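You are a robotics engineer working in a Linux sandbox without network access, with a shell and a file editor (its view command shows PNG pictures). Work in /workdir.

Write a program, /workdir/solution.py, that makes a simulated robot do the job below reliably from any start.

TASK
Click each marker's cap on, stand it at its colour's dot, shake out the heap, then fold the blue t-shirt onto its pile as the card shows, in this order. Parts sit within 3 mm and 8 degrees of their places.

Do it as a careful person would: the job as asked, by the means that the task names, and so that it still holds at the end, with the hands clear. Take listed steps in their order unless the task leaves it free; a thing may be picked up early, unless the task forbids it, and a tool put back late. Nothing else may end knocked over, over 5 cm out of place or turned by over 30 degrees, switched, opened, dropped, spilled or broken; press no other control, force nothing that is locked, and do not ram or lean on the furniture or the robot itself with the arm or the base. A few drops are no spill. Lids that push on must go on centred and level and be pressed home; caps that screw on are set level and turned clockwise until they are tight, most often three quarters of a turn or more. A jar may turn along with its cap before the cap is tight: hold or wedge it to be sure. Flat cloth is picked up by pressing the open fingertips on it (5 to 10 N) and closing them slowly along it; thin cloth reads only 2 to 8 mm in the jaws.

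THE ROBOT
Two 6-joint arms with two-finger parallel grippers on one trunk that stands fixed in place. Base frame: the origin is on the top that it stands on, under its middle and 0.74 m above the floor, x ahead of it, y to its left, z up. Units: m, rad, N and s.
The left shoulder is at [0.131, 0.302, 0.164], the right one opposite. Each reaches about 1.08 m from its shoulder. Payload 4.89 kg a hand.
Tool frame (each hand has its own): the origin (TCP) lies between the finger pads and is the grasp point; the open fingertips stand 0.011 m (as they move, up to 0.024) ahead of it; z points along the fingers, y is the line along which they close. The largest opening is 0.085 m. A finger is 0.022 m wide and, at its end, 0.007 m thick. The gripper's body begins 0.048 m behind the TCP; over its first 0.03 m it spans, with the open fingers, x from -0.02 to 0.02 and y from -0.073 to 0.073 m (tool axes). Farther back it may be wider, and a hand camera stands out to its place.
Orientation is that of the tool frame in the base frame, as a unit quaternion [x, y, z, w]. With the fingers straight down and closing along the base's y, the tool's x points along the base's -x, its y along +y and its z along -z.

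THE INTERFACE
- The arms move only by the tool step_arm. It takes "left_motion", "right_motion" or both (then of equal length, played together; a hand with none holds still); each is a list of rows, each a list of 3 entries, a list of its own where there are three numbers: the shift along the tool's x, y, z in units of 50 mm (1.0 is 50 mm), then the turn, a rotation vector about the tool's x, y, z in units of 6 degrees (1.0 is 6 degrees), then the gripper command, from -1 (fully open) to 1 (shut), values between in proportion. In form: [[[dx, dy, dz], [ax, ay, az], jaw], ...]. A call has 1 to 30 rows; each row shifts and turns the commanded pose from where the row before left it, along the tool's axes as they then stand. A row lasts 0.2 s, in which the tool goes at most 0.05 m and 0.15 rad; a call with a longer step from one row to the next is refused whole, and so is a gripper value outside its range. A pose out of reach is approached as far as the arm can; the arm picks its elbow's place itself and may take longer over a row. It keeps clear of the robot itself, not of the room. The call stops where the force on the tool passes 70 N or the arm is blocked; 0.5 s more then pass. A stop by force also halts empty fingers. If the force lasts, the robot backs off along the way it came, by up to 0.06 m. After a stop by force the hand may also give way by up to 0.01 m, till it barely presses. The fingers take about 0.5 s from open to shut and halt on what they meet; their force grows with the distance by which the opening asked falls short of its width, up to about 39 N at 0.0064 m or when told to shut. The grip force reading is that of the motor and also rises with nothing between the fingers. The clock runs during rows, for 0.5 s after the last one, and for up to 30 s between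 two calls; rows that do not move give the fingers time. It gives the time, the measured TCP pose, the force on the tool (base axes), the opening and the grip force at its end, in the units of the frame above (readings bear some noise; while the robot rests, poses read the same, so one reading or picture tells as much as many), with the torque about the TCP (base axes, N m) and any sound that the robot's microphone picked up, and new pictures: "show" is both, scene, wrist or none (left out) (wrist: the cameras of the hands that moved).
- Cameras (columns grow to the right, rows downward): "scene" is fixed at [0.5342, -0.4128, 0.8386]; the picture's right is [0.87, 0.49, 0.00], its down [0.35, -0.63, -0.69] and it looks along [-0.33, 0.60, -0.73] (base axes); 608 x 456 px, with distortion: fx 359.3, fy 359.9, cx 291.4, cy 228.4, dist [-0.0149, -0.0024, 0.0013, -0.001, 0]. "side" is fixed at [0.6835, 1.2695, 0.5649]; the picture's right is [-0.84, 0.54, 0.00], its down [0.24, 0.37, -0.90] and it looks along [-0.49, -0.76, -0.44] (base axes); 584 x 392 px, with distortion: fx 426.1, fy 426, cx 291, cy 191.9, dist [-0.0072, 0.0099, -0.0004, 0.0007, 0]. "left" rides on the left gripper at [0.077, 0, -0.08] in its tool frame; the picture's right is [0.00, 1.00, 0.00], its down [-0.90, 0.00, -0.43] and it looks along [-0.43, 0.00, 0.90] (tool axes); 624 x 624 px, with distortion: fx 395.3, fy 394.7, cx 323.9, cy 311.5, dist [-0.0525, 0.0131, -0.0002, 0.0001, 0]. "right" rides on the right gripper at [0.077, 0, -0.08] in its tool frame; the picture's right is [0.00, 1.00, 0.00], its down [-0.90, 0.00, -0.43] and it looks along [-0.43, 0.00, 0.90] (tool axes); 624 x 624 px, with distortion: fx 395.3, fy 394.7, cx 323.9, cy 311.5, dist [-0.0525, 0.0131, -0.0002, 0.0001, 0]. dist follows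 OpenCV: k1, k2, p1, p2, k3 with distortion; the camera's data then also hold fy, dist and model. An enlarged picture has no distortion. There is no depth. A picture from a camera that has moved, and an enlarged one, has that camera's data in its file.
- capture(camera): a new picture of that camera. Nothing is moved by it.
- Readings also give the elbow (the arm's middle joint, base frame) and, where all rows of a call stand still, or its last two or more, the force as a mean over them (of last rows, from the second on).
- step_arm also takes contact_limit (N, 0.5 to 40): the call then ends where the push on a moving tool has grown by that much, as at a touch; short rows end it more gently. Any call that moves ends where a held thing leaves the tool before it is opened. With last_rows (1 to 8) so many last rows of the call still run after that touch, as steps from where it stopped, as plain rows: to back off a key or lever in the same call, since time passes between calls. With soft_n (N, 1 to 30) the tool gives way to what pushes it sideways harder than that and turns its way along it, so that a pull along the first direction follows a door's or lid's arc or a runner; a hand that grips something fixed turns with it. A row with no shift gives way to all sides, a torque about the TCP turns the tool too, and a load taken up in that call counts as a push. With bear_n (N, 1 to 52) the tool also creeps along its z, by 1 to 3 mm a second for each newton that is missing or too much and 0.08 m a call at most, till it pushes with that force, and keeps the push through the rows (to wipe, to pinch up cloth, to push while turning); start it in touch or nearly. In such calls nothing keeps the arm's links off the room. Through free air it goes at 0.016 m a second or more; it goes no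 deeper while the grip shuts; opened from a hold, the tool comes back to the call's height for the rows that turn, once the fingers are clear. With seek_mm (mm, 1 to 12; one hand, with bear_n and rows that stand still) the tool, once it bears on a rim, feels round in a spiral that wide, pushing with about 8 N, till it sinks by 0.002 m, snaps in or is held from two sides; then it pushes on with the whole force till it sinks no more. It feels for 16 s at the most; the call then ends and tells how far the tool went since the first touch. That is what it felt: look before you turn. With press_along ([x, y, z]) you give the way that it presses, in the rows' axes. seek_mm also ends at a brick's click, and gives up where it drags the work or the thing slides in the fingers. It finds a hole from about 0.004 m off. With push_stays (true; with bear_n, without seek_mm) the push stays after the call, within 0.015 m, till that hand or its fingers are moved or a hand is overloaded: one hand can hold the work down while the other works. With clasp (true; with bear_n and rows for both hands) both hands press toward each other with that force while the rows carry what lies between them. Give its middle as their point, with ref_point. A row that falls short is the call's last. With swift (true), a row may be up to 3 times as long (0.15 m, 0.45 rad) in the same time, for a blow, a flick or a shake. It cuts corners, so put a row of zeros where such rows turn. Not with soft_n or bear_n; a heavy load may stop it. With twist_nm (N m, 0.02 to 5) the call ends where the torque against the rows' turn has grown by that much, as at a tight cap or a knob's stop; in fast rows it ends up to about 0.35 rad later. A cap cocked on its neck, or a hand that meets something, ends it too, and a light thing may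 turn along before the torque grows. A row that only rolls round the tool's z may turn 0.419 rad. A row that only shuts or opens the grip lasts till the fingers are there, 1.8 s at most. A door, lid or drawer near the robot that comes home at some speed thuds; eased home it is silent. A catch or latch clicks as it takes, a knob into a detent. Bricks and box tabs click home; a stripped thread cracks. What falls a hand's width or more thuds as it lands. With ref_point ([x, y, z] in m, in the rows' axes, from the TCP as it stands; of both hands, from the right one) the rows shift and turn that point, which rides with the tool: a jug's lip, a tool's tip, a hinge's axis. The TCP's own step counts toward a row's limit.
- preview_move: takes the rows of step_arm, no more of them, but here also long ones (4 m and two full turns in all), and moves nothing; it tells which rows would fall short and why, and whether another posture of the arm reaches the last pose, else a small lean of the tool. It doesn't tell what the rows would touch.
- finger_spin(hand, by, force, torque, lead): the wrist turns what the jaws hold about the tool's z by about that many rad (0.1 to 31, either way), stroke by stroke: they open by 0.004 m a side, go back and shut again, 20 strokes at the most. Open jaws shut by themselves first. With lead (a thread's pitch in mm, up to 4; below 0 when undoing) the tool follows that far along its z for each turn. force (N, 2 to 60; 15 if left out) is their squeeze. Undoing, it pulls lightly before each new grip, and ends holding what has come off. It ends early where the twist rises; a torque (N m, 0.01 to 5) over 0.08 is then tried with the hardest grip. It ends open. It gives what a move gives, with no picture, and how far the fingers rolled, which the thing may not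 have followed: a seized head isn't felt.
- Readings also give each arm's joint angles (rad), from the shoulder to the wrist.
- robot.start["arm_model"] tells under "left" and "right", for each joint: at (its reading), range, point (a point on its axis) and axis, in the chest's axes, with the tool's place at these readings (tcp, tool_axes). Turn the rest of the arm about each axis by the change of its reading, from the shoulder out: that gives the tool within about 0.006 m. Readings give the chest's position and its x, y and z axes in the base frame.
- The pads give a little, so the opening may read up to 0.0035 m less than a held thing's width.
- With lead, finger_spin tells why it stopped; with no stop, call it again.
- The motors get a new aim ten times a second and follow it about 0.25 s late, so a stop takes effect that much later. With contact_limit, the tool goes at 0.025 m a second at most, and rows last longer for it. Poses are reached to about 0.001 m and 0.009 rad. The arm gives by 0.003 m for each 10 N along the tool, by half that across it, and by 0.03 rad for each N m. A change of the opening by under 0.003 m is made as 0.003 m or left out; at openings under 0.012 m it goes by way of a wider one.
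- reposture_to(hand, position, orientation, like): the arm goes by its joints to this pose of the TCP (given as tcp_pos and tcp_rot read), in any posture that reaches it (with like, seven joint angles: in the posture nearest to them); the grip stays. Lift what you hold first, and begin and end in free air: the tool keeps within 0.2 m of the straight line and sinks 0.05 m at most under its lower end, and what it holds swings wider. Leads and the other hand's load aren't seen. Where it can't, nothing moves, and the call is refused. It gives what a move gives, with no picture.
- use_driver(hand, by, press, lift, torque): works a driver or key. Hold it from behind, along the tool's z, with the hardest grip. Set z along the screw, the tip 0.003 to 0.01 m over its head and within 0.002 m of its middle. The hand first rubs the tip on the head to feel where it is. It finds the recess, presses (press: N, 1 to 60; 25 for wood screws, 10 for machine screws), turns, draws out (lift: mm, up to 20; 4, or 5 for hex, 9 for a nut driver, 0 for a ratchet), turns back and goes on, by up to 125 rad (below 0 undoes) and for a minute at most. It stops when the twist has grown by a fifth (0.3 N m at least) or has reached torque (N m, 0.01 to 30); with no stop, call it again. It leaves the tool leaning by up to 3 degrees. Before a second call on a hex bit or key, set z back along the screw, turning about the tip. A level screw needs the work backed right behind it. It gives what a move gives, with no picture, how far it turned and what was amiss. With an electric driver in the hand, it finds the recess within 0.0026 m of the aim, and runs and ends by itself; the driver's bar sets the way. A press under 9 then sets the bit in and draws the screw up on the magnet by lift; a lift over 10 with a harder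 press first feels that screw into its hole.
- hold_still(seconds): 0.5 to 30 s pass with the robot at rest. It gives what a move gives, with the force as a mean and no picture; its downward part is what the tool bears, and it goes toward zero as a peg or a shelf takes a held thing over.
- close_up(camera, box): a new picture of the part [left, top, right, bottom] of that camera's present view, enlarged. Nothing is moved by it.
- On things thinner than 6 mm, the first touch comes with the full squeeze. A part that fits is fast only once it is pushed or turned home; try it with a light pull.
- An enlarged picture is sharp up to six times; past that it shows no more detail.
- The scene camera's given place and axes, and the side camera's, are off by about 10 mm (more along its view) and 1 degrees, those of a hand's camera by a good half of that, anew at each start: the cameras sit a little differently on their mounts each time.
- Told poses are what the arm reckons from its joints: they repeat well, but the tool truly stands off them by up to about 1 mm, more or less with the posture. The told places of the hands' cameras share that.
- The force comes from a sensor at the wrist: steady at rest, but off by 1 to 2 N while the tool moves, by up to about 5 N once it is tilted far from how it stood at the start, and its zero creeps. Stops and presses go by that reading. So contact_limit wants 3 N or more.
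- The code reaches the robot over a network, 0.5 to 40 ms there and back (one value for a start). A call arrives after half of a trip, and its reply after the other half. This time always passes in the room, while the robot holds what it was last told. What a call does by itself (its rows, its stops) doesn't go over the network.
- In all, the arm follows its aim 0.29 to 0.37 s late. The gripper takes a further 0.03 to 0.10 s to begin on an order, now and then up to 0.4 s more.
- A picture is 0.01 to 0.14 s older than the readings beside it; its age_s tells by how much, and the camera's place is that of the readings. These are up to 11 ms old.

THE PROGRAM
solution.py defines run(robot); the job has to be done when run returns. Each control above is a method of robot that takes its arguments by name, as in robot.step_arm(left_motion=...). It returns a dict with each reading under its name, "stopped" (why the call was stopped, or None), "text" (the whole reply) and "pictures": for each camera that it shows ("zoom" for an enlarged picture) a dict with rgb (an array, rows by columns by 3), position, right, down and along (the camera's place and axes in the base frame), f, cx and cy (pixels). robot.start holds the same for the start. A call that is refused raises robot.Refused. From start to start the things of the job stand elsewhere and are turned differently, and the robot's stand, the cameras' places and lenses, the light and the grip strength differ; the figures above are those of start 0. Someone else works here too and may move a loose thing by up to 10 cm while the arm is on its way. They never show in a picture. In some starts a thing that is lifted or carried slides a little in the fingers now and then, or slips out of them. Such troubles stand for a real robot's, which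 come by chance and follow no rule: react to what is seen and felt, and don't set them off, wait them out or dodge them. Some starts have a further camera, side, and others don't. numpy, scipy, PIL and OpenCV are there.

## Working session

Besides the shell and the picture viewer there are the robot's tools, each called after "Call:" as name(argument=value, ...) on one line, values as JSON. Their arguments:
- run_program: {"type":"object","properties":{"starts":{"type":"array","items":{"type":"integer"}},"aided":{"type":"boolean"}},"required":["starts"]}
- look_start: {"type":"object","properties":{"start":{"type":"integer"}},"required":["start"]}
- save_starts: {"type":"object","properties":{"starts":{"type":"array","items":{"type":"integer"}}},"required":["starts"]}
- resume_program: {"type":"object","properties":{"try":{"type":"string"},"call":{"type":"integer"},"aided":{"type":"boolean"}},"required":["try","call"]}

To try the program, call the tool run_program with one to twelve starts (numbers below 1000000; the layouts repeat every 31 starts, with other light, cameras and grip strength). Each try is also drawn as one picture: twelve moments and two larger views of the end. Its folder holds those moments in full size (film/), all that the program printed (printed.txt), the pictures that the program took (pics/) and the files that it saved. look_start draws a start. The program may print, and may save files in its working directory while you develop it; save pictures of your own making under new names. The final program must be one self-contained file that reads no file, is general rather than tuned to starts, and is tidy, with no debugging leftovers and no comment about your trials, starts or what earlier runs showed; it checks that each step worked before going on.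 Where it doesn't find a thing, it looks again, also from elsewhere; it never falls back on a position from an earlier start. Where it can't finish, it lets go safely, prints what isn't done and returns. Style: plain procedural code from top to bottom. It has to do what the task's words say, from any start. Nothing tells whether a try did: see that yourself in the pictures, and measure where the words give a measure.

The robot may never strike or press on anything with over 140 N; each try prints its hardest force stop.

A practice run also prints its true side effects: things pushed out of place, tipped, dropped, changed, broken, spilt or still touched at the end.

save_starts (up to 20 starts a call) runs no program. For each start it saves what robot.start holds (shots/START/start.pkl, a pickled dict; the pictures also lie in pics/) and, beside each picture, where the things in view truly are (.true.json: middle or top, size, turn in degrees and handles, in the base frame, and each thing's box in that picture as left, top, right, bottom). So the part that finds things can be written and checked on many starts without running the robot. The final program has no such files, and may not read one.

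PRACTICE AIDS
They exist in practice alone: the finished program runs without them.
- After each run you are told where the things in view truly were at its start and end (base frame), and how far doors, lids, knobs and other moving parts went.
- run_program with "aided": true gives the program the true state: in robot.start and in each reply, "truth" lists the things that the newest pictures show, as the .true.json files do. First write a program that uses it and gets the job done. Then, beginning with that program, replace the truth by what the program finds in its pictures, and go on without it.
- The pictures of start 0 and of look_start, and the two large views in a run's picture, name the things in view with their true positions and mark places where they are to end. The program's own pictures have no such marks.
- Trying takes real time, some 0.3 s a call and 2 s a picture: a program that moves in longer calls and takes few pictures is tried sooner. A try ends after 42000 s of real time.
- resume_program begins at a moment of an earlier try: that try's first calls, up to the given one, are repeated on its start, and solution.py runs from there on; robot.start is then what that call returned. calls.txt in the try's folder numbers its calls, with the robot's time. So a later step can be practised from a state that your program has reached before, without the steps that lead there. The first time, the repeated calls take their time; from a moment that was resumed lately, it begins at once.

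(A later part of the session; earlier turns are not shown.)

```bash
cd /workdir && ls runs/093_start414 | head; grep -n "92[0-9]\.[0-9]" runs/093_start414/calls.txt | cut -c1-400 | head -12; cut -c1-200 runs/093_start414/log.txt | grep -E "^open|^span|^length|slide|Setback" | head -30; cat dry2.py
```

```text
calls.txt
film
film.png
log.txt
pics
printed.txt
solution.py
v01_survey.pkl
v02_mouth.pkl
v03_mouth.pkl
414:414 922.1 s step_arm
415:415 924.6 s step_arm
416:416 926.8 s step_arm
417:417 929.4 s step_arm
length 0.4620000000000003 span 0.4913392478659049 [ 1.2 -2.  -0.6] [0.3 2.2 2.5] [286.26    0.092] [27.538 45.352]
open [0.129 0.337 1.534] [0.348 0.4   1.85 ] 0.00 print 9.0 | 1 89 1.00 | -1 67 0.55 rim 0.017
span 0.3237508085524152 0.3916119699847464 [ 0.4 -1.2 -1.2] [-1.5  3.7  2.6] 0.100504
open [0.321 0.377 1.72 ] [0.348 0.4   1.85 ] 0.88 print 0.0 | 1 97 1.00 | -1 98 1.00 rim 0.039
[slide l[19. 45.] [-0.003  0.017] r[138.  45.] [ 0.001 -0.006]] t=670.7 wall=1937 | l [0.133, 0.779, 0.027] F[0.6, -3.2, 5.4] w0.0200 | r [0.208, 0.376, 0.028] F[-1.4, 5.7, 11.4] w0.0204
open [0.317 0.379 1.704] [0.348 0.4   1.85 ] 0.95 print 0.0 | 1 97 1.00 | -1 97 1.00 rim 0.044
Setback: the fingers didn't get hold of the shirt.
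open [0.317 0.379 1.706] [0.348 0.4   1.85 ] 0.95 print 0.0 | 1 97 1.00 | -1 97 1.00 rim 0.044
open [0.317 0.379 1.703] [0.348 0.4   1.85 ] 0.94 print 0.0 | 1 97 1.00 | -1 97 1.00 rim 0.044
span 0.3594446362006724 0.3720650555776065 [ 0.3 -1.2 -0.8] [-1.3  3.4  2.8] 0.175148
open [0.327 0.39  1.817] [0.348 0.4   1.85 ] 0.00 print 9.0 | 1 104 1.00 | -1 103 0.84 rim 0.036
span 0.365 0.3723209841915491 [ 0.8 -0.5 -0.7] [-1.5  3.7  2.4] 0.178972
open [0.338 0.386 1.767] [0.348 0.4   1.85 ] 0.98 print 0.0 | 1 105 1.00 | -1 101 1.00 rim 0.040
Setback: the arms find no free way.
Setback: a move was stopped: stopped in row 3 (left hand): the held thing left the tool; the commanded pose is now the measured one.
Setback: the arms have no room for a move with the shirt.
length 0.39800000000000024 span 0.387660926908882 [ 0.5 -0.9 -0.8] [-0.7  1.7  2. ] [214.913  -0.328] [239.998 -29.759]
open [0.245 0.252 1.781] [0.348 0.4   1.85 ] 0.00 print 9.0 | 1 133 0.00 | -1 138 0.00 rim -0.096
length 0.5380000000000004 span 0.5313281648387945 [ 0.1 -1.9 -1.3] [0.8 2.2 2.1] [215.022   0.144] [35.557 45.198]
open [0.254 0.344 1.57 ] [0.348 0.4   1.85 ] 0.36 print 0.0 | 1 96 0.00 | -1 80 0.00 rim 0.031
Setback: the shirt isn't folded.
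"""kinematic dry run of the cloth steps with drawn maps"""
import sys, os, numpy as np, traceback, cv2
from fake import Fake
np.set_printoptions(precision=3,suppress=True,linewidth=200)
for n in sys.argv[1:]:
    os.environ['START']=n
    G={}
    exec(open('solution.py').read(),G)
    f=Fake(int(n)%31,G); f.thick=0.007
    tags=[]
    G['keep']=lambda tag,views: tags.append(tag)
    G['film']=lambda *a: None
    G['say']=lambda t='': print('!!',tags[-1],t) if t[:5] in ('pinch','slide') else None
    G['print']=lambda *a: print('!!',*a) if a[0] in ('CRASH','STUCK','failed') else None
    G['find_print']=lambda m: np.zeros(2) if (tags[-1] in ('diag','pile','bare') or (os.environ.get('FLIP') and tags.count('flat')==1)) else None
    def relief(views,grid):
        h=np.full(grid.shape[:2],0.07); h[-30:]=0.06; h[20,20]=float(os.environ.get('BUMP',0.09)); return h
    G['relief']=relief
    def cloth_map(views,z,limit=0,G=G,tags=tags):
        S=G['S']; sh=S['shift']; tag=tags[-1]; H=G['HALF_SHIRT']; full=np.vstack([H,(H*[1,-1])[::-1]]); lie=G['best_lie'](); W=0.098
        if tag=='stuck': return None
        if tag=='heap': poly=np.array([(-.04,.87),(.14,.92),(.13,1.04),(-0.02,1.01)])+sh[:2]+[float(os.environ.get('HX',0)),0]
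        elif tag=='tail': poly=np.array([(.47,.05),(.4,.3),(.25,.3),(.38,.04)])+[sh[0],max(.31,.31+sh[1])]
        elif tag in('pile','bare'): poly=np.array([(-1,-1),(1,-1),(1,1),(-1,1)])*[.122,.1075]+[.35,.081]+sh[:2]
        else:
            if tag=='diag': lie=np.array([.174+sh[0]+.27*max(sh[1],0),max(.29,.27+sh[1])+.03,1.36+max(sh[1],0)]); full=np.vstack([H[1:],(H*[1,-1])[:4:-1]])
            if tag=='flat' and os.environ.get('RIM'): lie=lie-[0.02,G['from_rim'](lie)+0.02,0.14]
            if tag=='one': full=np.clip(full,[-1,-W],[1,1])
            if tag in('strip','dragged'): full=np.clip(full,[-1,-W],[1,W])
            if tag=='half': full=np.clip(full,[.235,-W],[1,W])
            if tag in('half','dragged'): lie=np.r_[G['on_shirt']((0.346+sh[0]+float(os.environ.get('NX',0)),0.312+sh[1],1.6),-0.476,0)[:2],1.6]
            poly=G['on_shirt'](lie,*full.T)[:,:2]
        body=np.zeros(G['CELLS'],np.uint8); cv2.fillPoly(body,[((poly-G['CORNER'])/0.002)[:,::-1].round().astype(np.int32)],1); body=body>0
        nd=G['ndimage']
        return dict(rgb=np.zeros((*body.shape,3),np.uint8),seen=np.ones_like(body),body=body,points=G['CORNER']+0.002*np.argwhere(body),outside=np.where(body,.5-nd.distance_transform_edt(body),nd.distance_transform_edt(~body)-.5)*.002)
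    G['cloth_map']=cloth_map
    def hl(G=G):
        G['approach']({"right": G['lookout']("right", G['at'](G['tip_of']('left'), 0.3), 0.5, (90, 75, 105), None, (80, 70, 60))}); return 0.45
    G['hanging_length']=hl
    print('!! start',n)
    G['run'](f)
    print('!! time',f.r['time'])
```

```bash
cd /workdir && cat src/markers.py | sed -n 1,290p
```

```text
DOTS = vec(0.1475, 0.108, BLOCK_TOP)
PARK = {"left": (vec(0.34, 0.72, 0.32), tool(180, 0)), "right": (vec(0.50, -0.30, 0.30), tool(180, 0))}
ASIDE = (vec(-0.1, 0.9, 0.3), tool(250, 0), OPEN)


def lookout(hand, target, distance, headings, other=None, tilts=(8, 18, 28, 40, 55, 70)):
    """The steepest pose with room from which the hand's camera sees the target."""
    for tilt, heading in itertools.product(tilts, headings):
        p, R = aim(target, tool(heading, tilt), distance)
        if room(hand, p, R, other) > 0.015:
            return p, R, OPEN
    raise Stuck("there is no room to look")


def add_view(views, target, distance, heading, tilt):
    """Adds the right hand's view of the target from about this heading and tilt."""
    travel("right", *lookout("right", target, distance, heading + np.array([0, -20, 20, -40]), None, (tilt, tilt + 15)), high=0.12)
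    views.append(snap("right"))


def park(hand):
    travel(hand, *PARK[hand], high=0.12)


def step_aside(hand):
    places = {"left": (vec(0.36, 0.58, 0.09), tool(150, 0)), "right": (vec(0.40, -0.30, 0.09) + S["shift"], tool(180, 35))}
    travel(hand, *places[hand], high=0.085)


def grip(hand, width):
    go({hand: (*pose(hand), width)})


def place_room(middle):
    """Sets where the board and the table are, from the middle of the dots."""
    S["shift"] = at(middle - DOTS, 0)
    S["table"] = np.array([[-0.33, -0.63], [0.52, 0.80]]) + S["shift"][:2]


def set_up_cameras():
    """Finds the marker block and measures, from its dots, how both hand cameras sit."""
    park("left")
    for place in [(0.42, -0.03, 0.40), (0.36, 0.10, 0.34), (0.40, -0.12, 0.34)]:
        travel("right", vec(*place), tool(180, 24))
        views = [snap("right")]
        dots = find_dots(views[0])
        if len(dots) == len(COLOURS):
            break
    else:
        raise Stuck("the marker block's dots aren't found")
    middle = on_level(views[0], list(dots.values()), BLOCK_TOP).mean(0)
    place_room(middle)
    for hand, turn, start in (("right", 1, 180), ("left", -1, 155)):
        for heading, tilt, distance, across in [(0, 12, 0.30, 0), (0, 45, 0.22, 0), (-55, 30, 0.21, 0.15), (5, 28, 0.24, -0.3)]:
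            p, R = aim(middle, tool(start + turn * heading, tilt), distance, across, 0.1)
            if room(hand, p, R) > 0.005:
                travel(hand, p, R)
                views.append(snap(hand))
        park(hand)
    if fit_mounts(views) > 1.5:
        raise Stuck("the views of the dots don't agree")
    place_room(dots_middle())


def dots_middle():
    return np.mean(list(S["dots"].values()), axis=0)


def along_block():
    ordered = sorted(S["dots"].values(), key=lambda p: p[1])
    return unit(at(ordered[-1] - ordered[0], 0))


def hole_of(colour):
    return at(S["dots"][colour] + 0.0283 * np.cross(Z, along_block()), BLOCK_TOP)


def find_block():
    """Measures anew where the dots are, from two near views that agree."""
    target, found = dots_middle(), []
    for heading, tilt, distance in [(180, 12, 0.30), (180, 45, 0.22), (150, 30, 0.22), (180, 30, 0.38), (200, 35, 0.24), (170, 25, 0.24)]:
        views = []
        dots = find_dots(views[0]) if attempt(add_view, views, target, distance, heading, tilt) else {}
        if len(dots) == len(COLOURS):
            found.append(on_level(views[0], [dots[c] for c in COLOURS], BLOCK_TOP))
            target = found[-1].mean(0)
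        if len(found) > 1 and np.abs(found[-1] - found[-2]).max() < 0.003:
            print("block", (np.mean(found[-2:], axis=0) - list(S["dots"].values()))[[0, 3], :2].ravel() * 1000, np.abs(found[-1] - found[-2]).max())  #D
            S["dots"] = dict(zip(COLOURS, np.mean(found[-2:], axis=0)))
            S["block moved"] = at(dots_middle() - DOTS - S["shift"], 0)
            return carry_standing()
    raise Stuck("the marker block's dots aren't found")


def slide_block(moved):
    """Slides the block by its near end till it stands so far from where it was at first."""
    for _ in range(3):
        if np.linalg.norm(moved - S["block moved"]) < 0.006:
            return
        along = along_block()
        R = tool(math.atan2(along[1], along[0]) / DEG + 180, -35)
        p = dots_middle() - 0.072 * along + 0.0205 * np.cross(Z, along) - 0.024 * Z - 0.008 * R[:, 2]
        travel("right", p - 0.06 * R[:, 2], R, OPEN, high=0.10)
        if not go(right=(p, R), step=0.01, contact_limit=5)["stopped"]:
            grip("right", 0.064)
            go(right=(p + moved - S["block moved"], R), step=0.005, contact_limit=12)
            say("slid")  #D
            grip("right", OPEN)
        go(right=(pose("right")[0] - 0.07 * R[:, 2], R))
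        S["dots"] = {c: spot + at(pose("right")[0] + 0.07 * R[:, 2] - p, 0) for c, spot in S["dots"].items()}
        carry_standing()
        find_block()
    raise Stuck("the marker block doesn't slide")


def standing_rod(colour):
    return {"colour": colour, "kind": "standing", "length": LENGTHS["capped"], "centre": at(hole_of(colour), 0.088), "axis": Z}


def carry_standing():
    S["rods"].update({(colour, kind): standing_rod(colour) for colour, kind in S["rods"] if kind == "standing"})


def clear_the_shoulder():
    """Slides the block away if the left shoulder would sweep through markers that stand in it."""
    x, y, _ = max(map(hole_of, COLOURS), key=lambda p: p[1]) - ARM_BASE * [1, -1, 1]
    slide_block(S["block moved"] - max(0, y + math.sqrt(max(0.252 ** 2 - x ** 2, 0))) * vec(-0.1, 1, 0))


def known(colour):
    kinds = {kind for c, kind in S["rods"] if c == colour}
    return bool(kinds & {"capped", "standing"}) or kinds == {"cap", "marker"}


def survey():
    """Looks over the board, then farther and from more sides, till every marker and cap is found."""
    ways = [(0.33, -0.10, 0.36, 180, 22), (0.15, -0.12, 0.33, 180, 10), (0.30, -0.12, 0.30, 215, 38), (0.15, -0.12, 0.30, 140, 35),
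            (0.05, -0.04, 0.30, 140, 12), (0.05, -0.04, 0.34, 200, 30), (0.05, -0.17, 0.30, 190, 30), (0.05, -0.02, 0.30, 100, 25),
            (0.30, -0.28, 0.35, 200, 15), (0.30, -0.28, 0.35, 150, 40), (0.35, 0.15, 0.35, 140, 15), (0.35, 0.15, 0.35, 190, 40),
            (0.20, 0.08, 0.33, 90, 8), (0.12, 0.18, 0.38, 130, 20), (-0.12, -0.12, 0.42, 170, 35), (-0.12, 0.0, 0.42, 130, 30)]
    views, standing = [], {key: rod for key, rod in S["rods"].items() if rod["kind"] == "standing"}
    park("left")
    for k, (x, y, *way) in enumerate(ways):
        attempt(add_view, views, vec(x, y, 0.02) + S["shift"], *(way + S["dice"].normal(size=3) * [0.01, 6, 3]))
        if k >= 3 and k % 2:
            S["rods"] = standing | find_rods(views, [c for c in COLOURS if (c, "standing") not in standing])
            if all(map(known, COLOURS)):
                break
    keep("survey", views)  #D
    print("survey", len(views), *[f"\n   {key} {r['centre']} {r['axis']} {r.get('miss', 0):.4f} {r.get('level')}" for key, r in S["rods"].items()])  #D


def hover_over(p, R):
    return p - 0.045 * R[..., 2] + 0.03 * Z, R


def onto(rod, z):
    """The way in which fingers that point along z come onto the rod."""
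    return unit(z - (z @ at(rod["axis"], 0)) * at(rod["axis"], 0))


def slopes_of(tilts, every=20):
    """Directions for the fingers: straight down, and with each tilt toward all sides."""
    return [-Z] + [tool(heading, tilt)[:, 2] for tilt in tilts for heading in range(0, 360, every)]


def grasps(rod, hand, spots, slopes, slant=0.85, depths=(0.0078, 0.0068), lengthwise=False):
    """Ways to take the rod at these spots along it, with the fingers along each slope and so deep past its axis, the best first: (place, axes, opening)."""
    found, size = [], rod["length"] if lengthwise else 0.0185
    for z, side in itertools.product([z for z in slopes if abs(z @ rod["axis"]) < slant], (1, -1)):
        across, aslant = unit(np.cross(z, rod["axis"])), z @ rod["axis"]
        R, coming = frame(z, side * (rod["axis"] if lengthwise else across)), np.outer([0, 0.008, 0.016], onto(rod, z))
        points = rod["centre"] + np.outer(spots, across if lengthwise else rod["axis"])
        poses = [(q, R) for p in points - 0.017 * z for q in (p, p - 0.028 * onto(rod, z), hover_over(p, R)[0])]
        for spot, point, free in zip(spots, points, room(hand, *stacked(poses)).reshape(-1, 3).min(1)):
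            for depth, gap in itertools.product(depths if free > max(0.006 - 0.0006 * S["failures"], 0.002) else (), (0.008, 0.003)):
                past = 0.0036 + (depth - 0.0036 - 0.0074 * abs(aslant)) / math.sqrt(1 - aslant ** 2)
                p, overlaps = point - (tip_ahead(size) - past) * z, (rod["length"] / 2 - 0.010) * abs(aslant) + spot * aslant + past > 0
                if overlaps and min(clutter(*hand_balls(p - coming, R, w), but=[(rod["colour"], rod["kind"])]).min() for w in (size, size + 2 * gap)) > 0.001:
                    merit = min(free, 0.03) / 3 + depth + 0.7 * gap - 0.008 * z[2] - 0.015 * aslant ** 2 - (0.3 + 0.4 * lengthwise) * abs(spot - spots[0])
                    found.append((merit + 0.002 * S["failures"] * S["dice"].random(), p, R, size + 2 * gap))
                    break
    return [way[1:] for way in sorted(found, key=lambda way: -way[0])]


def in_tool(rod, p, R):
    """The rod as it sits between the fingers of a tool at this pose."""
    return dict(rod, centre=R.T @ (rod["centre"] - p) * [1, 0, 1], axis=R.T @ rod["axis"])


def holding(held, centre, axis, roll=0.0):
    """The tool pose that gives the held rod this middle and axis, with the fingers rolled by so much from their steepest."""
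    mine = frame(held["axis"], Z if abs(held["axis"][2]) < 0.99 else X)
    R = spin(axis, roll * DEG) @ frame(axis, -Z if abs(axis[2]) < 0.99 else X) @ mine.T
    return centre - R @ held["centre"], R


def check_hold(*hands):
    if any(opening(hand) < 0.01 for hand in hands):
        raise Stuck("a cap or marker isn't in the fingers")


def pick(hand, rod, p, R, width):
    """Looks at the rod once more from just above, takes it and lifts it."""
    travel(hand, *hover_over(p, R), max(width, 0.04), high=0.10)
    views = [snap(hand)]
    seen = refit(views[0], rod) or (rod if "miss" in rod and S["failures"] % 2 else None)
    if seen is None:
        keep("lost", views)  #D
        raise Stuck("a cap or marker is no longer where it was")
    turn = spin(Z, math.atan2(np.cross(rod["axis"], seen["axis"])[2], rod["axis"] @ seen["axis"]))
    p, R = seen["centre"] + turn @ (p - rod["centre"]), turn @ R
    print("pick", hand, rod["colour"], rod["kind"], "moved", seen["centre"] - rod["centre"], "z", R[:, 2], "x", R[:, 0], width, S["last"]["time"])  #D
    ready = {hand: (p - 0.028 * onto(seen, R[:, 2]), R, width), "rows": 3}
    go(ready)
    if go({hand: (p, R), "step": 0.005}, contact_limit=5)["stopped"] and np.linalg.norm(pose(hand)[0] - p) > 0.003:
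        go(ready, {hand: hover_over(p, R)})
        raise Stuck("the fingers met something on their way down")
    grip(hand, 0.0)
    p, R = pose(hand)
    S["held"][hand] = in_tool(seen, p, R) | {"from": seen["centre"]}
    del S["rods"][rod["colour"], rod["kind"]]
    go({hand: (p + 0.015 * Z, R), "step": 0.008}, {hand: hover_over(p, R)})
    say("lifted")  #D
    check_hold(hand)


def lay_down(hand):
    """Puts the held rod down flat where there is room: a marker in the row of markers, a cap between that and the robot."""
    held, best = S["held"][hand], (-np.inf,)
    if held["kind"] == "cap":
        spots = itertools.product((0.15, 0.19, 0.23), (-0.16, -0.13, -0.10, -0.07), range(0, 360, 45))
    else:
        spots = itertools.product(np.linspace(0.175, 0.45, 41), [held["length"] / 2 - 0.19], [90])
    for x, y, angle in spots:
        rod = {key: held[key] for key in ("colour", "kind", "length")} | {"centre": vec(x, y, 0.0192) + S["shift"], "axis": flat(angle * DEG), "level": True}
        p, R = holding(held, rod["centre"], rod["axis"])
        centres = np.linspace(ends(rod)[0], ends(rod)[1] + 0.03 * rod["axis"] * (rod["kind"] == "marker"), 8)
        if min(clutter(centres + 0.004 * Z, np.full(8, 0.0095)), clutter(*hand_balls(p + 0.003 * Z, R, opening(hand) + 0.012))) > 0:
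            wide = min([np.linalg.norm(r["centre"] - centres, axis=1).min() for r in S["rods"].values()] + [0.055])
            free = min(room(hand, p, R), room(hand, at(hover_over(p, R)[0], 0.11), R))
            merit = wide + min(free, 0.03) + min(np.linalg.norm((rod["centre"] - ARM_BASE)[:2]), 0.31) / 2 - 0.05 * abs(x + S["shift"][0] - held["from"][0])
            if free > 0.008:
                best = max(best, (merit + 0.005 * S["failures"] * S["dice"].random(), p, R, rod), key=lambda b: b[0])
    if len(best) == 1:
        raise Stuck("there is no room to put a thing down")
    _, p, R, rod = best
    travel(hand, p + 0.025 * Z, R, high=0.085)
    go({hand: (p - 0.002 * Z, R), "step": 0.004}, contact_limit=3)
    print("laid", rod["centre"], rod["axis"], pose(hand)[0] - p)  #D
    grip(hand, opening(hand) + 0.014)
    del S["held"][hand]
    S["rods"][rod["colour"], rod["kind"]] = dict(rod, centre=at(rod["centre"], 0.018))
    go({hand: (pose(hand)[0] - 0.03 * R[:, 2], R)}, {hand: (at(hover_over(p, R)[0], 0.11), R)})
    step_aside(hand)


def shifts_of(rod):
    """The shifts along and across the rod that nothing blocks, each with the space that it would gain."""
    but, along, body = [(rod["colour"], rod["kind"])], unit(at(rod["axis"], 0)), np.linspace(*ends(rod), 8)
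    for shift in np.outer([0.07, -0.07], along).tolist() + np.outer([0.018, -0.018], np.cross(Z, along)).tolist():
        places = np.linspace(body, body + shift, 8)
        beside, above = clutter(places + 0.002 * Z, 0.004, but), clutter(places[:, :, None] + 0.02 * Z, 0, but).mean(1)
        if beside.min() > min(beside[0], 0) - 0.001 and places[-1, :, 0].max() < max(body[:, 0].max(), S["table"][1, 0] - 0.05):
            yield np.array(shift), above[-1] - above[0]


def make_room(rod):
    """Presses on a rod that the fingers can't get around, or on one that lies against it, and draws it to where there is more space."""
    best, body = (-np.inf,), np.linspace(*ends(rod), 12)
    near = {key: r for key, r in S["rods"].items() if r["kind"] != "standing" and apart(np.linspace(*ends(r), 12), body, 0.033) < 0}
    for key, shift, gain in [(key, *found) for key in near for found in shifts_of(near[key])]:
        for heading, tilt in itertools.product(range(0, 360, 15), range(-50, 51, 10)):
            R, axis = tool(heading, tilt), near[key]["axis"]
            p = fingers_at(near[key]["centre"] - 0.11 * (shift @ axis) * axis + RADIUS * Z, R)
            poses = stacked([hover_over(p, R), (p, R), (p + shift / 2, R), (p + shift, R), hover_over(p + shift, R)])
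            free = min(room("right", *poses).min(), clutter(*hand_balls(*poses, 0.0), but=list(near)).min() + 0.008, 0.025)
            merit = free + 2 * gain + 0.1 * np.linalg.norm(shift) - 0.0001 * abs(tilt) * max(abs(R[:, 1] @ axis), 1 - abs(unit(shift) @ axis))
            if free > 0.008:
                best = max(best, (merit + 0.003 * S["dice"].random(), key, p, R, shift), key=lambda b: b[0])
    if len(best) == 1:
        raise Stuck(f"the {rod['colour']} {rod['kind']} can't be reached")
    _, key, p, R, shift = best
    print("drag", key, best[0], R[:, 2], R[:, 1], shift)  #D
    S["drag"] = key, shift  #D
    travel("right", *hover_over(p, R), 0.0, high=0.10)
    go(right=(p + 0.012 * Z, R))
    go(right=(p + 0.001 * Z, R), step=0.004)
```

```bash
cd /workdir && cat src/markers.py | sed -n 290,520p
```

```text
    go(right=(p + 0.001 * Z, R), step=0.004)
    del S["rods"][key]
    go({"right": pose("right"), "rows": 3}, {"right": (pose("right")[0] + shift, R), "step": 0.004}, bear_n=4)
    say("dragged")  #D
    go({"right": (pose("right")[0] + 0.008 * Z, R), "step": 0.003}, {"right": hover_over(*pose("right"))})


def move_into_the_open(rod):
    """Puts a rod that lies awkwardly where it is easier to take."""
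    for hand, lengthwise in itertools.product(("right", "left"), (False, True)):
        if not lengthwise:
            ways = grasps(rod, hand, np.array([0, 4, -4, 7, -7, 10, -10, 14, -14]) / 1000, slopes_of(range(8, 57, 8), 12), depths=(0.0078, 0.0068, 0.0055, 0.0043, 0.003))
        elif rod["kind"] == "cap" and rod["axis"][2] == 0:
            slopes = [spin(rod["axis"], tilt * DEG) @ -Z for tilt in range(-50, 51, 5)]
            ways = grasps(rod, hand, np.array([0, 5, -5, 8, -8, 11, -11, 13, -13]) / 1000, slopes, depths=(0.0078, 0.0068, 0.004, 0.002), lengthwise=True)
        if ways:
            pick(hand, rod, *ways[0])
            return lay_down(hand)
    make_room(rod)


def meeting(cap, marker):
    """How the left hand brings the marker and the right one the cap together: the room that they have, the marker's way and the two poses."""
    joint, best = vec(0.34, -0.11, 0.085) + S["shift"], (-np.inf,)
    for heading, mine, theirs in itertools.product(range(150, 391, 30), (-45, -25, 0, 25, 45), (-45, -25, 0, 25, 45)):
        way = flat(heading * DEG)
        a, b = holding(marker, joint - 0.05 * way, way, mine), holding(cap, joint + 0.021 * way, -way, theirs)
        free = min(room("left", *a, b), room("right", *b, a), 0.04) - 0.0001 * (abs(mine) + abs(theirs))
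        if free > best[0]:
            (c, r), (d, s) = hand_balls(*a, 0.03), hand_balls(*b, 0.04)
            free = min(free, apart(c, d, r[:, None] + s), 3 * clutter(c, r), 3 * clutter(d, s), 2 * room("left", *a),
                       *(room("right", b[0] + back, b[1], a) for back in (0.06 * way, -0.04 * b[1][:, 2])))
            best = max(best, (free, way, a, b), key=lambda m: m[0])
    print("meeting", best[0], best[1], best[2][1][:, 2], best[3][1][:, 2])  #D
    if best[0] < 0.002:
        raise Stuck("the hands have no room to meet")
    return best[1:]


def mouth_side(cap):
    """1 if the held cap's axis points to its mouth, else -1: the end that faces the camera is either a plain disc or a ring."""
    v, (p, R) = snap("right"), pose("right")
    centre, axis = p + R @ cap["centre"], R @ cap["axis"]
    side = 1 if axis @ (v["place"] - centre) > 0 else -1
    keep("mouth", [dict(v, centre=centre, axis=side * axis)])  #D
    for beyond in np.linspace(0.017, 0.025, 9):
        end = centre + side * axis * beyond
        disc = sample(v, np.vstack([ring(end, axis, r) for r in (0.002, 0.004, 0.0055, 0.007)]))
        past = sample(v, ring(end + side * axis * 0.003, axis, RADIUS))
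        if tinted(disc, cap["colour"]).mean() > 0.95 and tinted(past, cap["colour"]).mean() < 0.7 and np.log(disc.max(1) + 6).std() < 0.06:
            print("mouth away")  #D
            return -side
    print("mouth near")  #D
    return side


def feel_for_hole(way, push, wide):
    call("step_arm", right_motion=[[[0, 0, 0], [0, 0, 0], 1.0]] * 3, bear_n=push, seek_mm=wide, press_along=(pose("right")[1].T @ way).tolist())


def push_together():
    """Puts the held cap over the held marker's tip and pushes till it clicks. False if the tip meets the cap's closed end."""
    way, a, (p, R) = meeting(S["held"]["right"], S["held"]["left"])

    def short():
        return (pose("right")[0] - p - pose("left")[0] + a[0]) @ way

    travel("left", *a, high=0.085)
    p = p + V.get("off", 0) * unit(np.cross(way, S["dice"].normal(size=3)))  #D
    travel("right", p + 0.048 * way, R, high=0.085)
    S["heard"], before = "", 1
    for limit in (30, 40, 50, 50):
        go(right=(pose("right")[0] - (short() + 0.004) * way, R), step=0.004, contact_limit=4)
        print("short by", round(short(), 4), force("right") @ way)  #D
        for step in np.linspace(0.002, 0.004, 10):
            if "snap" not in S["heard"] and abs(short()) < 0.009 and force("right") @ way < limit:
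                go(right=(pose("right")[0] - step * way, R))
        check_hold(*HANDS)
        print("heard", S["heard"], round(force("right") @ way), round(short(), 4))  #D
        if "snap" in S["heard"]:
            return True
        if abs(short()) > max(before - 0.003, 0.009):
            break
        before = short()
        feel_for_hole(-way, 8, 3)
        print("felt", round(short(), 4), (pose("right")[0] - p - short() * way) * 1000, S["last"]["time"])  #D
    say("no click")  #D
    go({"right": (pose("right")[0] + 0.02 * way, R), "step": 0.006}, {"right": (p + 0.06 * way, R), "step": 0.012})
    step_aside("right")
    return False


def cap_grasps(colour):
    cap = S["rods"][colour, "cap"]
    return grasps(cap, "right", (0, 0.006, -0.006), slopes_of((15, 30, 45, 57)), 0.4) * cap["level"]


def click_cap(colour):
    """Takes the cap in the right hand and the marker in the left, clicks them together and lays the marker back."""
    step_aside("right")
    for_cap, cap, marker = cap_grasps(colour), S["rods"].pop((colour, "cap")), S["rods"][colour, "marker"]
    for_marker = grasps(marker, "left", (-0.018,), slopes_of([15]), 0.3) * marker["level"]
    S["rods"][colour, "cap"] = cap
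    for rod, ways in [(cap, for_cap), (marker, for_marker)]:
        if not ways:
            return move_into_the_open(rod)
    pick("right", cap, *for_cap[0])
    S["held"]["right"]["axis"] *= mouth_side(S["held"]["right"])
    step_aside("right")
    pick("left", marker, *for_marker[0])
    if not push_together():
        S["held"]["right"]["axis"] *= -1
        if not push_together():
            raise Stuck(f"the {colour} cap doesn't click on")
    held = S["held"]["left"]
    S["held"] = {"left": dict(held, kind="capped", length=LENGTHS["capped"], centre=held["centre"] + 0.021 * held["axis"])}
    grip("right", 0.035)
    p, R = pose("right")
    go(right=(p - 0.04 * R[:, 2], R))
    step_aside("right")
    lay_down("left")


def stands(colour):
    """Whether a picture shows the marker, with its cap, upright in its hole."""
    for heading, tilt in [(180, 50), (160, 60), (200, 45)]:
        views = []
        if attempt(add_view, views, at(hole_of(colour), 0.10), 0.26, heading, tilt):
            share = tinted(sample(views[0], hole_of(colour) + np.linspace(0.005, 0.105, 40)[:, None] * Z), colour).mean()
            print("stands", colour, share, *[(t["centre"], t.get("tilt")) for t in views[0].get("truth") or [] if t["name"] in (colour + " marker", "marker block")], hole_of(colour))  #D
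            if share > 0.75:
                return True
    return False


def stand(colour):
    """Takes the capped marker aslant, turns it upright and lowers it into the hole at its dot."""
    travel("left", *ASIDE, high=0.12)
    clear_the_shoulder()
    rod, hole, front, best = S["rods"][colour, "capped"], hole_of(colour), np.cross(along_block(), Z), (0.005,)
    slopes = [unit(-Z - math.tan(tilt * DEG) * rod["axis"]) for tilt in (10, 20, 30)]
    for rank, way in enumerate(grasps(rod, "right", (0.015, 0.0), slopes) * rod["level"]):
        for roll in range(0, 360, 15):
            q, Q = holding(in_tool(rod, *way[:2]), standing_rod(colour)["centre"], Z, roll)
            poses = stacked([(q, Q), (q + 0.06 * Z, Q), (q + 0.07 * Z + 0.13 * front, Q), (q + 0.05 * front, Q)])
            free = min(room("right", *poses).min(), 3 * clutter(*hand_balls(*poses, 0.028)).min(), 0.03)
            best = max(best, (free - 0.02 * (1 + unit(at(Q[:, 2], 0)) @ front) - 0.0003 * rank, way, roll), key=lambda b: b[0])
    if len(best) == 1:
        return move_into_the_open(rod)
    print("stand", colour, best[0], best[2])  #D
    pick("right", rod, *best[1])
    p, R = holding(S["held"]["right"], hole + rod["length"] / 2 * Z, Z, best[2])
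    travel("right", at(pose("right")[0], 0.17), pose("right")[1])
    travel("right", p + 0.04 * Z + 0.13 * front, R)
    v = snap("right")
    keep("carry", [v])  #D
    moves = [np.linalg.norm(on_level(v, pixel, BLOCK_TOP) - S["dots"][c]) for c, pixel in find_dots(v).items()]
    print("dots", np.array(moves))  #D
    if moves and np.median(moves) > 0.0045 + 0.001 * S["failures"]:
        raise Stuck("the marker block has been moved")
    go({"right": (p + 0.025 * Z, R)}, {"right": (p + 0.012 * Z, R), "step": 0.01})
    for limit, wide in [(4, 0), (7, 0), (5, 3), (5, 6)]:
        if wide:
            feel_for_hole(-Z, 5, wide)
        go(right=(at(pose("right")[0], p[2] - 0.045), R), step=0.004, contact_limit=limit)
        check_hold("right")
        print("sunk", p - pose("right")[0], force("right"))  #D
        if pose("right")[0][2] < p[2] - 0.024:
            break
    else:
        go({"right": (at(pose("right")[0], p[2] + 0.04), R), "step": 0.01}, {"right": (p + 0.04 * Z + 0.13 * front, R)})
        raise Stuck(f"the {colour} marker doesn't go into its hole")
    grip("right", 0.028)
    del S["held"]["right"]
    q = pose("right")[0] - 0.04 * unit(at(R[:, 2], 0))
    go({"right": (q, R), "step": 0.015}, {"right": (at(q + 0.05 * front, 0.17), R)})
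    S["rods"][colour, "standing"] = standing_rod(colour)
    if wide:
        find_block()
    if not stands(colour):
        del S["rods"][colour, "standing"]
        raise Stuck(f"the {colour} marker doesn't stand in its hole")


def put_rods_down():
    """Lays down whatever the hands still hold, and looks anew where everything is."""
    for _ in range(4):
        for hand in ("right", "left"):
            if hand not in S["held"] or opening(hand) < 0.01:
                S["held"].pop(hand, None)
                attempt(grip, hand, max(0.035, opening(hand)))
            attempt(step_aside, hand)
        if all([attempt(lay_down, hand) for hand in list(S["held"])]):
            survey()
            return find_block()
    raise Stuck("a cap or marker can't be put down")


def loose_markers():
    return [colour for colour in COLOURS if (colour, "standing") not in S["rods"]]


def place_markers():
    """Caps all markers, then stands them up. A colour with which that fails waits till the others have had their turn."""
    failures = dict.fromkeys(COLOURS, 0)
    for _ in range(60):
        if not loose_markers() or max(failures.values()) > 11 or S["held"]:
            return
        if not all(map(known, COLOURS)):
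            survey()
        failures = {c: count + 3 * (not known(c)) for c, count in failures.items()}
        bare = [c for c in loose_markers() if (c, "capped") not in S["rods"]]
        if bare:
            order = sorted(filter(known, bare), key=lambda c: (not cap_grasps(c), -S["rods"][c, "cap"]["centre"][0]))
        else:
            order = sorted(loose_markers(), key=lambda c: -S["dots"][c][1])
        if order:
            colour = min(order, key=lambda c: failures[c] // 3)
            S["failures"] = failures[colour]
            if not attempt(click_cap if bare else stand, colour):
                attempt(put_rods_down)
            failures[colour] = (failures[colour] + 1) * ((colour, "capped" if bare else "standing") not in S["rods"])
```

```bash
cd /workdir && cat fake.py; head -c 2500 dry5.py; echo; head -c 600 dry4.py; echo; head -c 400 dry3.py; cat dev.sh final.py; cat src/b1.py
```

```text
import pickle, json, glob, numpy as np, math
from scipy.spatial.transform import Rotation as Rot
class Fake:
    """kinematic dry run"""
    class Refused(Exception): pass
    def __init__(s,n=0,G=None):
        s.start=pickle.load(open(f'shots/{n}/start.pkl','rb')); s.G=G
        T={}
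        for f in glob.glob(f'shots/{n}/pics/*.true.json'):
            for t in json.load(open(f))['things']: T[t['name']+str(t['centre'])]=t
        s.start['truth']=list(T.values())
        s.r=dict(s.start); s.n=0; s.hook=None; s.thick=0.0188
    def step_arm(s,left_motion=None,right_motion=None,swift=False,**kw):
        r=dict(s.r); s.n+=1; G=s.G
        M={h:m for h,m in (('left',left_motion),('right',right_motion)) if m}
        n=len(list(M.values())[0]); assert n<=30 and all(len(m)==n for m in M.values())
        P={h:np.array(r[h+'_tcp_pos'],float) for h in ('left','right')}; R={h:Rot.from_quat(r[h+'_tcp_rot']).as_matrix() for h in P}
        worst={}
        if kw.get('contact_limit')==3 and len(M)==2: n=min(n,14)
        for k in range(n):
            for h in M:
                d,a,j=M[h][k]; m=3 if swift else 1
                assert np.linalg.norm(d)<=1.0001*m,(d,)
                assert np.linalg.norm(a)*math.radians(6)<=0.1501*m or (abs(a[0])+abs(a[1])<1e-6 and abs(a[2])*math.radians(6)<0.419),(a,)
                old=G['arm'](h,P[h],R[h])[0]
                P[h]=P[h]+R[h]@np.array(d)*0.05; R[h]=R[h]@Rot.from_rotvec(np.array(a)*math.radians(6)).as_matrix()
                if abs(G['arm'](h,P[h],R[h])[0]-old)>1: print('!! roll wrap',s.n,h,k)
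                r[h+'_gripper_width']=max(s.thick,(1-j)/2*0.085)
            for h in M:
                o=G['OTHER'][h]
                for key,v in dict(gaps=G['gaps'](*G['arm'](h,P[h],R[h])[1:]),other=G['apart'](G['arm'](h,P[h],R[h])[2],G['arm'](o,P[o],R[o])[2])).items():
                    if v<worst.get((h,key),(0.004,))[0]: worst[(h,key)]=(round(float(v),3),k)
        for h in M:
            r[h+'_tcp_pos']=P[h].round(4).tolist(); r[h+'_tcp_rot']=Rot.from_matrix(R[h]).as_quat().tolist()
        if worst: print(f'!! call {s.n} ({n} rows) close',worst,{h:P[h].round(2).tolist() for h in M})
        r['time']=round(r['time']+0.2*n+0.5,1); r['stopped']='touch' if kw.get('contact_limit')==3 and len(M)==2 else None; r['text']='click'; s.r=r
        return r
    def hold_still(s,seconds):
        s.r=dict(s.r); s.r['time']+=seconds; return s.r
    def capture(s,camera):
        camera=camera
        return dict(pictures={camera:s.start["pictures"]["left"]},truth=s.start['truth'],stopped=None)
    def close_up(s,camera,box):
        return dict(pictures={'zoom':s.start['pictures'][camera]},stopped=None)
    def preview_move(s,**kw):
        return dict(text='all rows reach',stopped=None)
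import sys, os, numpy as np
from fake import Fake
np.set_printoptions(precision=3,suppress=True,linewidth=200)
for n in sys.argv[1:]:
    os.environ['START']=n
    G={}; exec(open('solution.py').read(),G); globals().update({k:v for k,v in G.items() if k!='print'})
    f=Fake(int(n)%31,G); begin(f); quick_setup(); pretend_slid()
    print(n,S['shift'])
    for z in (0.58,0.48,0.37,0.2,0.06):
        print('z',z)
        for x in (0.2,0.25,0.3,0.37,0.45):
            row=[]
            for y in (0.2,0.25,0.3,0.35,0.4,0.45,0.5):
                o=options('right',vec(x,y,z),LEANS,np.eye(3))
                row.append(int((room('right',o['p'],o['R'],ASIDE)>0.003).sum()) if len(o['p']) else 0)
            print('  x',x,*[f'{r:4d}' for r in row])

import sys, os, numpy as np
from fake import Fake
from scipy.spatial.transform import Rotation as Rot
np.set_printoptions(precision=3,suppress=True,linewidth=200)
for n in sys.argv[1:]:
  for hand in ('left','right'):
   for span in (0.38,0.55,0):
    res=[]
    for heading in range(0,360,45):
      os.environ['START']=n
      G={}; exec(open('solution.py').read(),G); globals().update({k:v for k,v in G.items() if k!='print'})
      f=Fake(int(n)%31,G); f.thick=0.003; log=[]
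      G['keep']=lambda *a: None; G['film']=lambda *a: None; G['say']=lambda t='': None
      G['print']=lambda *a: log.ap
import sys, os, numpy as np
from fake import Fake
np.set_printoptions(precision=3,suppress=True,linewidth=200)
for n in sys.argv[1:]:
  for case in [c for c in ['edge right','edge left','low right','pile right','pile left','from pile','from strip'] if os.environ.get('C','') in c]:
    os.environ['START']=n
    G={}; exec(open('solution.py').read(),G); globals().update({k:v for k,v in G.items() if ./mk.sh base.py kin.py cam.py dbg.py rods.py markers.py cloth.py see.py shirt.py ${1:-main.py}
import re,sys,subprocess
out=''
for f in 'base kin cam rods markers cloth see shirt main'.split():
    out+=''.join(l for l in open(f'/workdir/src/{f}.py') if not l.rstrip().endswith('#D'))
out=re.sub(r'\n{4,}','\n\n\n',out)
open('/workdir/solution.py','w').write(out)
compile(out,'solution.py','exec')
import ast,builtins
tree=ast.parse(out)
defs={n.id for n in ast.walk(tree) if isinstance(n,ast.Name) and isinstance(n.ctx,ast.Store)}|{n.name for n in ast.walk(tree) if isinstance(n,(ast.FunctionDef,ast.ClassDef,ast.ExceptHandler))}|{n.arg for n in ast.walk(tree) if isinstance(n,ast.arg)}|{(a.asname or a.name) for n in ast.walk(tree) if isinstance(n,(ast.Import,ast.ImportFrom)) for a in n.names}
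uses={n.id for n in ast.walk(tree) if isinstance(n,ast.Name) and isinstance(n.ctx,ast.Load)}
print('undefined',uses-defs-set(dir(builtins)),'unused',defs-uses-{None,'_','run'},len(out.splitlines()),'lines')


def run(robot):
    begin(robot)
    prepare()
    def job():
        quick_setup()
        pretend_slid()
        try:
            fold_shirt()
            print("RESULT ok")
        except Stuck:
            inspect()
    guarded(job)
```

```bash
cd /workdir && cut -c1-230 runs/093_start294/log.txt | grep -v "truth" | sed -n 1,140p | grep -E "pick|Setback|purple|drag|laid|lifted"; for s in 288 292 308 407; do echo == $s; cut -c1-230 runs/093_start$s/log.txt | grep -v "truth" | grep -B7 -A1 -E "Setback: (a cap|the red)" ; done
```

```text
   ('purple', 'marker') [ 0.396 -0.136  0.017] [0.001 1.    0.   ] 0.0008 True 
   ('purple', 'cap') [ 0.121 -0.236  0.009] [0.903 0.429 0.   ] 0.0008 True
pick right red cap moved [0. 0. 0.] z [ 0.243  0.089 -0.966] x [ 0.97  -0.008  0.243] 0.0345 55.4
[lifted] t=61.2 wall=72 | l [0.341, 0.72, 0.32] F[0.3, -0.4, 0.1] w0.0853 | r [0.211, -0.114, 0.11] F[-1.1, 1.5, 0.7] w0.0185
pick left red marker moved [0. 0. 0.] z [ 0.  0. -1.] x [-0.001  1.     0.   ] 0.0345 72.0
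[lifted] t=77.7 wall=91 | l [0.341, -0.154, 0.109] F[-0.3, 0.1, -0.8] w0.0187 | r [0.4, -0.298, 0.09] F[-0.1, 1.9, -0.4] w0.0185
laid [ 0.34  -0.119  0.019] [0. 1. 0.] [-0.    -0.    -0.002]
pick right yellow cap moved [0. 0. 0.] z [-0.243  0.089 -0.966] x [ 0.81  -0.53  -0.252] 0.0345 120.9
[lifted] t=127.0 wall=138 | l [0.36, 0.579, 0.087] F[0.2, -0.3, 0.6] w0.0333 | r [0.071, -0.109, 0.1] F[-0.4, 1.6, -0.5] w0.0185
pick left yellow marker moved [0. 0. 0.] z [ 0.  0. -1.] x [-0.002  1.     0.   ] 0.0345 137.4
[lifted] t=143.2 wall=156 | l [0.451, -0.154, 0.109] F[0.1, 0.3, -0.1] w0.0187 | r [0.4, -0.298, 0.09] F[-0.2, 2.0, -0.2] w0.0185
laid [ 0.45  -0.119  0.019] [0. 1. 0.] [ 0.    -0.    -0.002]
pick right green cap moved [0. 0. 0.] z [ 0.  0. -1.] x [-0.08  -0.997  0.   ] 0.058 215.6
[lifted] t=222.0 wall=252 | l [0.357, 0.58, 0.089] F[0.2, 0.1, -1.1] w0.0333 | r [0.215, -0.188, 0.107] F[0.3, 0.9, 0.2] w0.0424
laid [ 0.23  -0.16   0.019] [0. 1. 0.] [-0.    -0.001 -0.001]
pick right green cap moved [-0.     0.002  0.   ] z [ 0.  0. -1.] x [ 0.001 -1.     0.   ] 0.0345 237.5
[lifted] t=243.3 wall=273 | l [0.357, 0.58, 0.089] F[0.1, 0.4, -0.4] w0.0333 | r [0.23, -0.158, 0.109] F[0.6, 1.5, -0.2] w0.0187
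pick left green marker moved [0. 0. 0.] z [ 0.  0. -1.] x [ 0.003 -1.     0.   ] 0.0345 252.9
[lifted] t=258.6 wall=290 | l [0.285, -0.154, 0.11] F[0.5, -0.3, -1.3] w0.0187 | r [0.4, -0.299, 0.09] F[-0.3, 3.0, -0.3] w0.0185
laid [ 0.278 -0.119  0.019] [0. 1. 0.] [ 0.    -0.    -0.002]
pick right purple cap moved [0. 0. 0.] z [-0.53   0.    -0.848] x [ 0.74   0.489 -0.462] 0.0245 305.7
Setback: the fingers met something on their way down.
STUCK the fingers met something on their way down ['click_cap', 'move_into_the_open', 'pick'] 310.6
   ('purple', 'marker') [ 0.396 -0.136  0.017] [-0.002  1.     0.   ] 0.0008 True 
   ('purple', 'cap') [ 0.12  -0.236  0.009] [0.907 0.421 0.   ] 0.0005 True
pick right purple cap moved [0. 0. 0.] z [-0.53   0.    -0.848] x [ 0.744  0.48  -0.465] 0.0245 348.4
Setback: the fingers met something on their way down.
STUCK the fingers met something on their way down ['click_cap', 'move_into_the_open', 'pick'] 353.2
   ('purple', 'marker') [ 0.396 -0.136  0.017] [0.003 1.    0.   ] 0.0011 True 
   ('purple', 'cap') [ 0.121 -0.236  0.009] [0.898 0.44  0.   ] 0.0005 True
pick right purple cap moved [0. 0. 0.] z [-0.518 -0.11  -0.848] x [ 0.736  0.447 -0.508] 0.0245 392.9
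Setback: the fingers met something on their way down.
STUCK the fingers met something on their way down ['click_cap', 'move_into_the_open', 'pick'] 397.8
   ('purple', 'marker') [ 0.396 -0.136  0.017] [-0.002  1.     0.   ] 0.0007 True 
   ('purple', 'cap') [ 0.121 -0.236  0.009] [0.904 0.428 0.   ] 0.0007 True
pick right purple cap moved [0. 0. 0.] z [-0.518 -0.11  -0.848] x [ 0.743  0.433 -0.51 ] 0.0245 439.6
Setback: the fingers met something on their way down.
STUCK the fingers met something on their way down ['click_cap', 'move_into_the_open', 'pick'] 444.4
   ('purple', 'marker') [ 0.396 -0.137  0.017] [-0.006  1.     0.   ] 0.0007 True 
   ('purple', 'cap') [ 0.121 -0.236  0.009] [0.894 0.449 0.   ] 0.0007 True
pick right purple cap moved [0. 0. 0.] z [-0.518 -0.11  -0.848] x [ 0.731  0.457 -0.506] 0.0245 485.4
Setback: the fingers met something on their way down.
STUCK the fingers met something on their way down ['click_cap', 'move_into_the_open', 'pick'] 490.2
   ('purple', 'marker') [ 0.396 -0.136  0.017] [-0.002  1.     0.   ] 0.0008 True 
   ('purple', 'cap') [ 0.12  -0.236  0.009] [0.899 0.439 0.   ] 0.0006 True
pick right purple cap moved [0. 0. 0.] z [-0.53   0.    -0.848] x [ 0.735  0.499 -0.459] 0.0245 528.6
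Setback: the fingers met something on their way down.
STUCK the fingers met something on their way down ['click_cap', 'move_into_the_open', 'pick'] 533.5
   ('purple', 'marker') [ 0.396 -0.136  0.017] [0.002 1.    0.   ] 0.0008 True 
   ('purple', 'cap') [ 0.12  -0.236  0.009] [0.897 0.442 0.   ] 0.0006 True
pick right purple cap moved [0. 0. 0.] z [-0.53   0.    -0.848] x [ 0.733  0.503 -0.458] 0.0245 570.3
Setback: the fingers met something on their way down.
STUCK the fingers met something on their way down ['click_cap', 'move_into_the_open', 'pick'] 575.2
   ('purple', 'marker') [ 0.396 -0.136  0.017] [-0.003  1.     0.   ] 0.0006 True 
   ('purple', 'cap') [ 0.12  -0.236  0.009] [0.903 0.429 0.   ] 0.0006 True
pick right purple cap moved [0. 0. 0.] z [-0.53   0.    -0.848] x [ 0.74   0.489 -0.462] 0.0245 615.8
Setback: the fingers met something on their way down.
STUCK the fingers met something on their way down ['click_cap', 'move_into_the_open', 'pick'] 620.7
   ('purple', 'marker') [ 0.396 -0.136  0.017] [-0.005  1.     0.   ] 0.0007 True 
   ('purple', 'cap') [ 0.12  -0.236  0.009] [0.9   0.436 0.   ] 0.0007 True
pick right purple cap moved [0. 0. 0.] z [-0.53   0.    -0.848] x [ 0.736  0.496 -0.46 ] 0.0245 658.2
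Setback: the fingers met something on their way down.
== 288
meeting 0.014142183991146508 [ 0.5   -0.866  0.   ] [-0.613 -0.352 -0.707] [ 0.72   0.12  -0.684]
short by -0.0016 1.7562177826491072
   ## step_arm heard: snap 
heard snap 20 -0.0031
laid [ 0.395 -0.019  0.019] [0. 1. 0.] [ 0.     0.    -0.002]
pick right yellow cap moved [0. 0. 0.] z [-0.043 -0.405 -0.914] x [-0.01   0.914 -0.404] 0.0345 289.6
[lifted] t=295.2 wall=317 | l [0.357, 0.579, 0.088] F[-0.5, -0.5, 0.0] w0.0333 | r [0.03, 0.104, 0.098] F[-0.9, 0.3, -0.9] w0.0000
Setback: a cap or marker isn't in the fingers.
STUCK a cap or marker isn't in the fingers ['click_cap', 'move_into_the_open', 'pick', 'check_hold'] 295.2
== 292
meeting 0.01728649148377746 [-0. -1.  0.] [ 0.707  0.003 -0.707] [-0.707 -0.004 -0.707]
short by 0.0008 -0.4000000000000005
   ## step_arm heard: snap 
heard snap 19 -0.0006
laid [ 0.34  -0.219  0.019] [0. 1. 0.] [-0.001  0.    -0.002]
pick right green cap moved [0. 0. 0.] z [-0.259  0.    -0.966] x [ 0.929 -0.272 -0.249] 0.0245 119.0
[lifted] t=125.5 wall=136 | l [0.361, 0.58, 0.092] F[0.2, -0.1, -0.4] w0.0332 | r [0.249, -0.284, 0.112] F[0.9, 1.9, -0.2] w0.0000
Setback: a cap or marker isn't in the fingers.
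STUCK a cap or marker isn't in the fingers ['click_cap', 'pick', 'check_hold'] 125.5
== 308
meeting 0.017882872960286823 [0.866 0.5   0.   ] [ 0.354 -0.612 -0.707] [-0.354  0.612 -0.707]
short by -0.0009 1.192820323027551
   ## step_arm heard: snap 
heard snap 12 -0.0022
laid [ 0.285 -0.169  0.019] [0. 1. 0.] [-0.     0.    -0.001]
pick right yellow cap moved [0. 0. 0.] z [-0.243  0.089 -0.966] x [-0.924  0.282  0.258] 0.0345 111.2
[lifted] t=117.3 wall=129 | l [0.359, 0.58, 0.092] F[-0.5, -0.4, -0.4] w0.0333 | r [0.161, -0.167, 0.108] F[0.0, 0.6, -0.2] w0.0000
Setback: a cap or marker isn't in the fingers.
STUCK a cap or marker isn't in the fingers ['click_cap', 'pick', 'check_hold'] 117.3
== 407
short by 0.0437 -1.5160254037844387
heard  -2 0.0437
   ## step_arm the right tool went since the first touch: [0.0003, -0.001, -0.0014] 
felt 0.0429 [ 2.345 -1.701 -1.066] 147.5
short by 0.0432 -0.8830127018922194
heard  -1 0.0432
[no click] t=148.6 wall=171 | l [0.408, -0.035, 0.098] F[1.8, 1.4, -0.5] w0.0188 | r [0.281, 0.01, 0.096] F[0.5, -0.9, 1.1] w0.0188
Setback: the red cap doesn't click on.
STUCK the red cap doesn't click on ['click_cap'] 153.3
```

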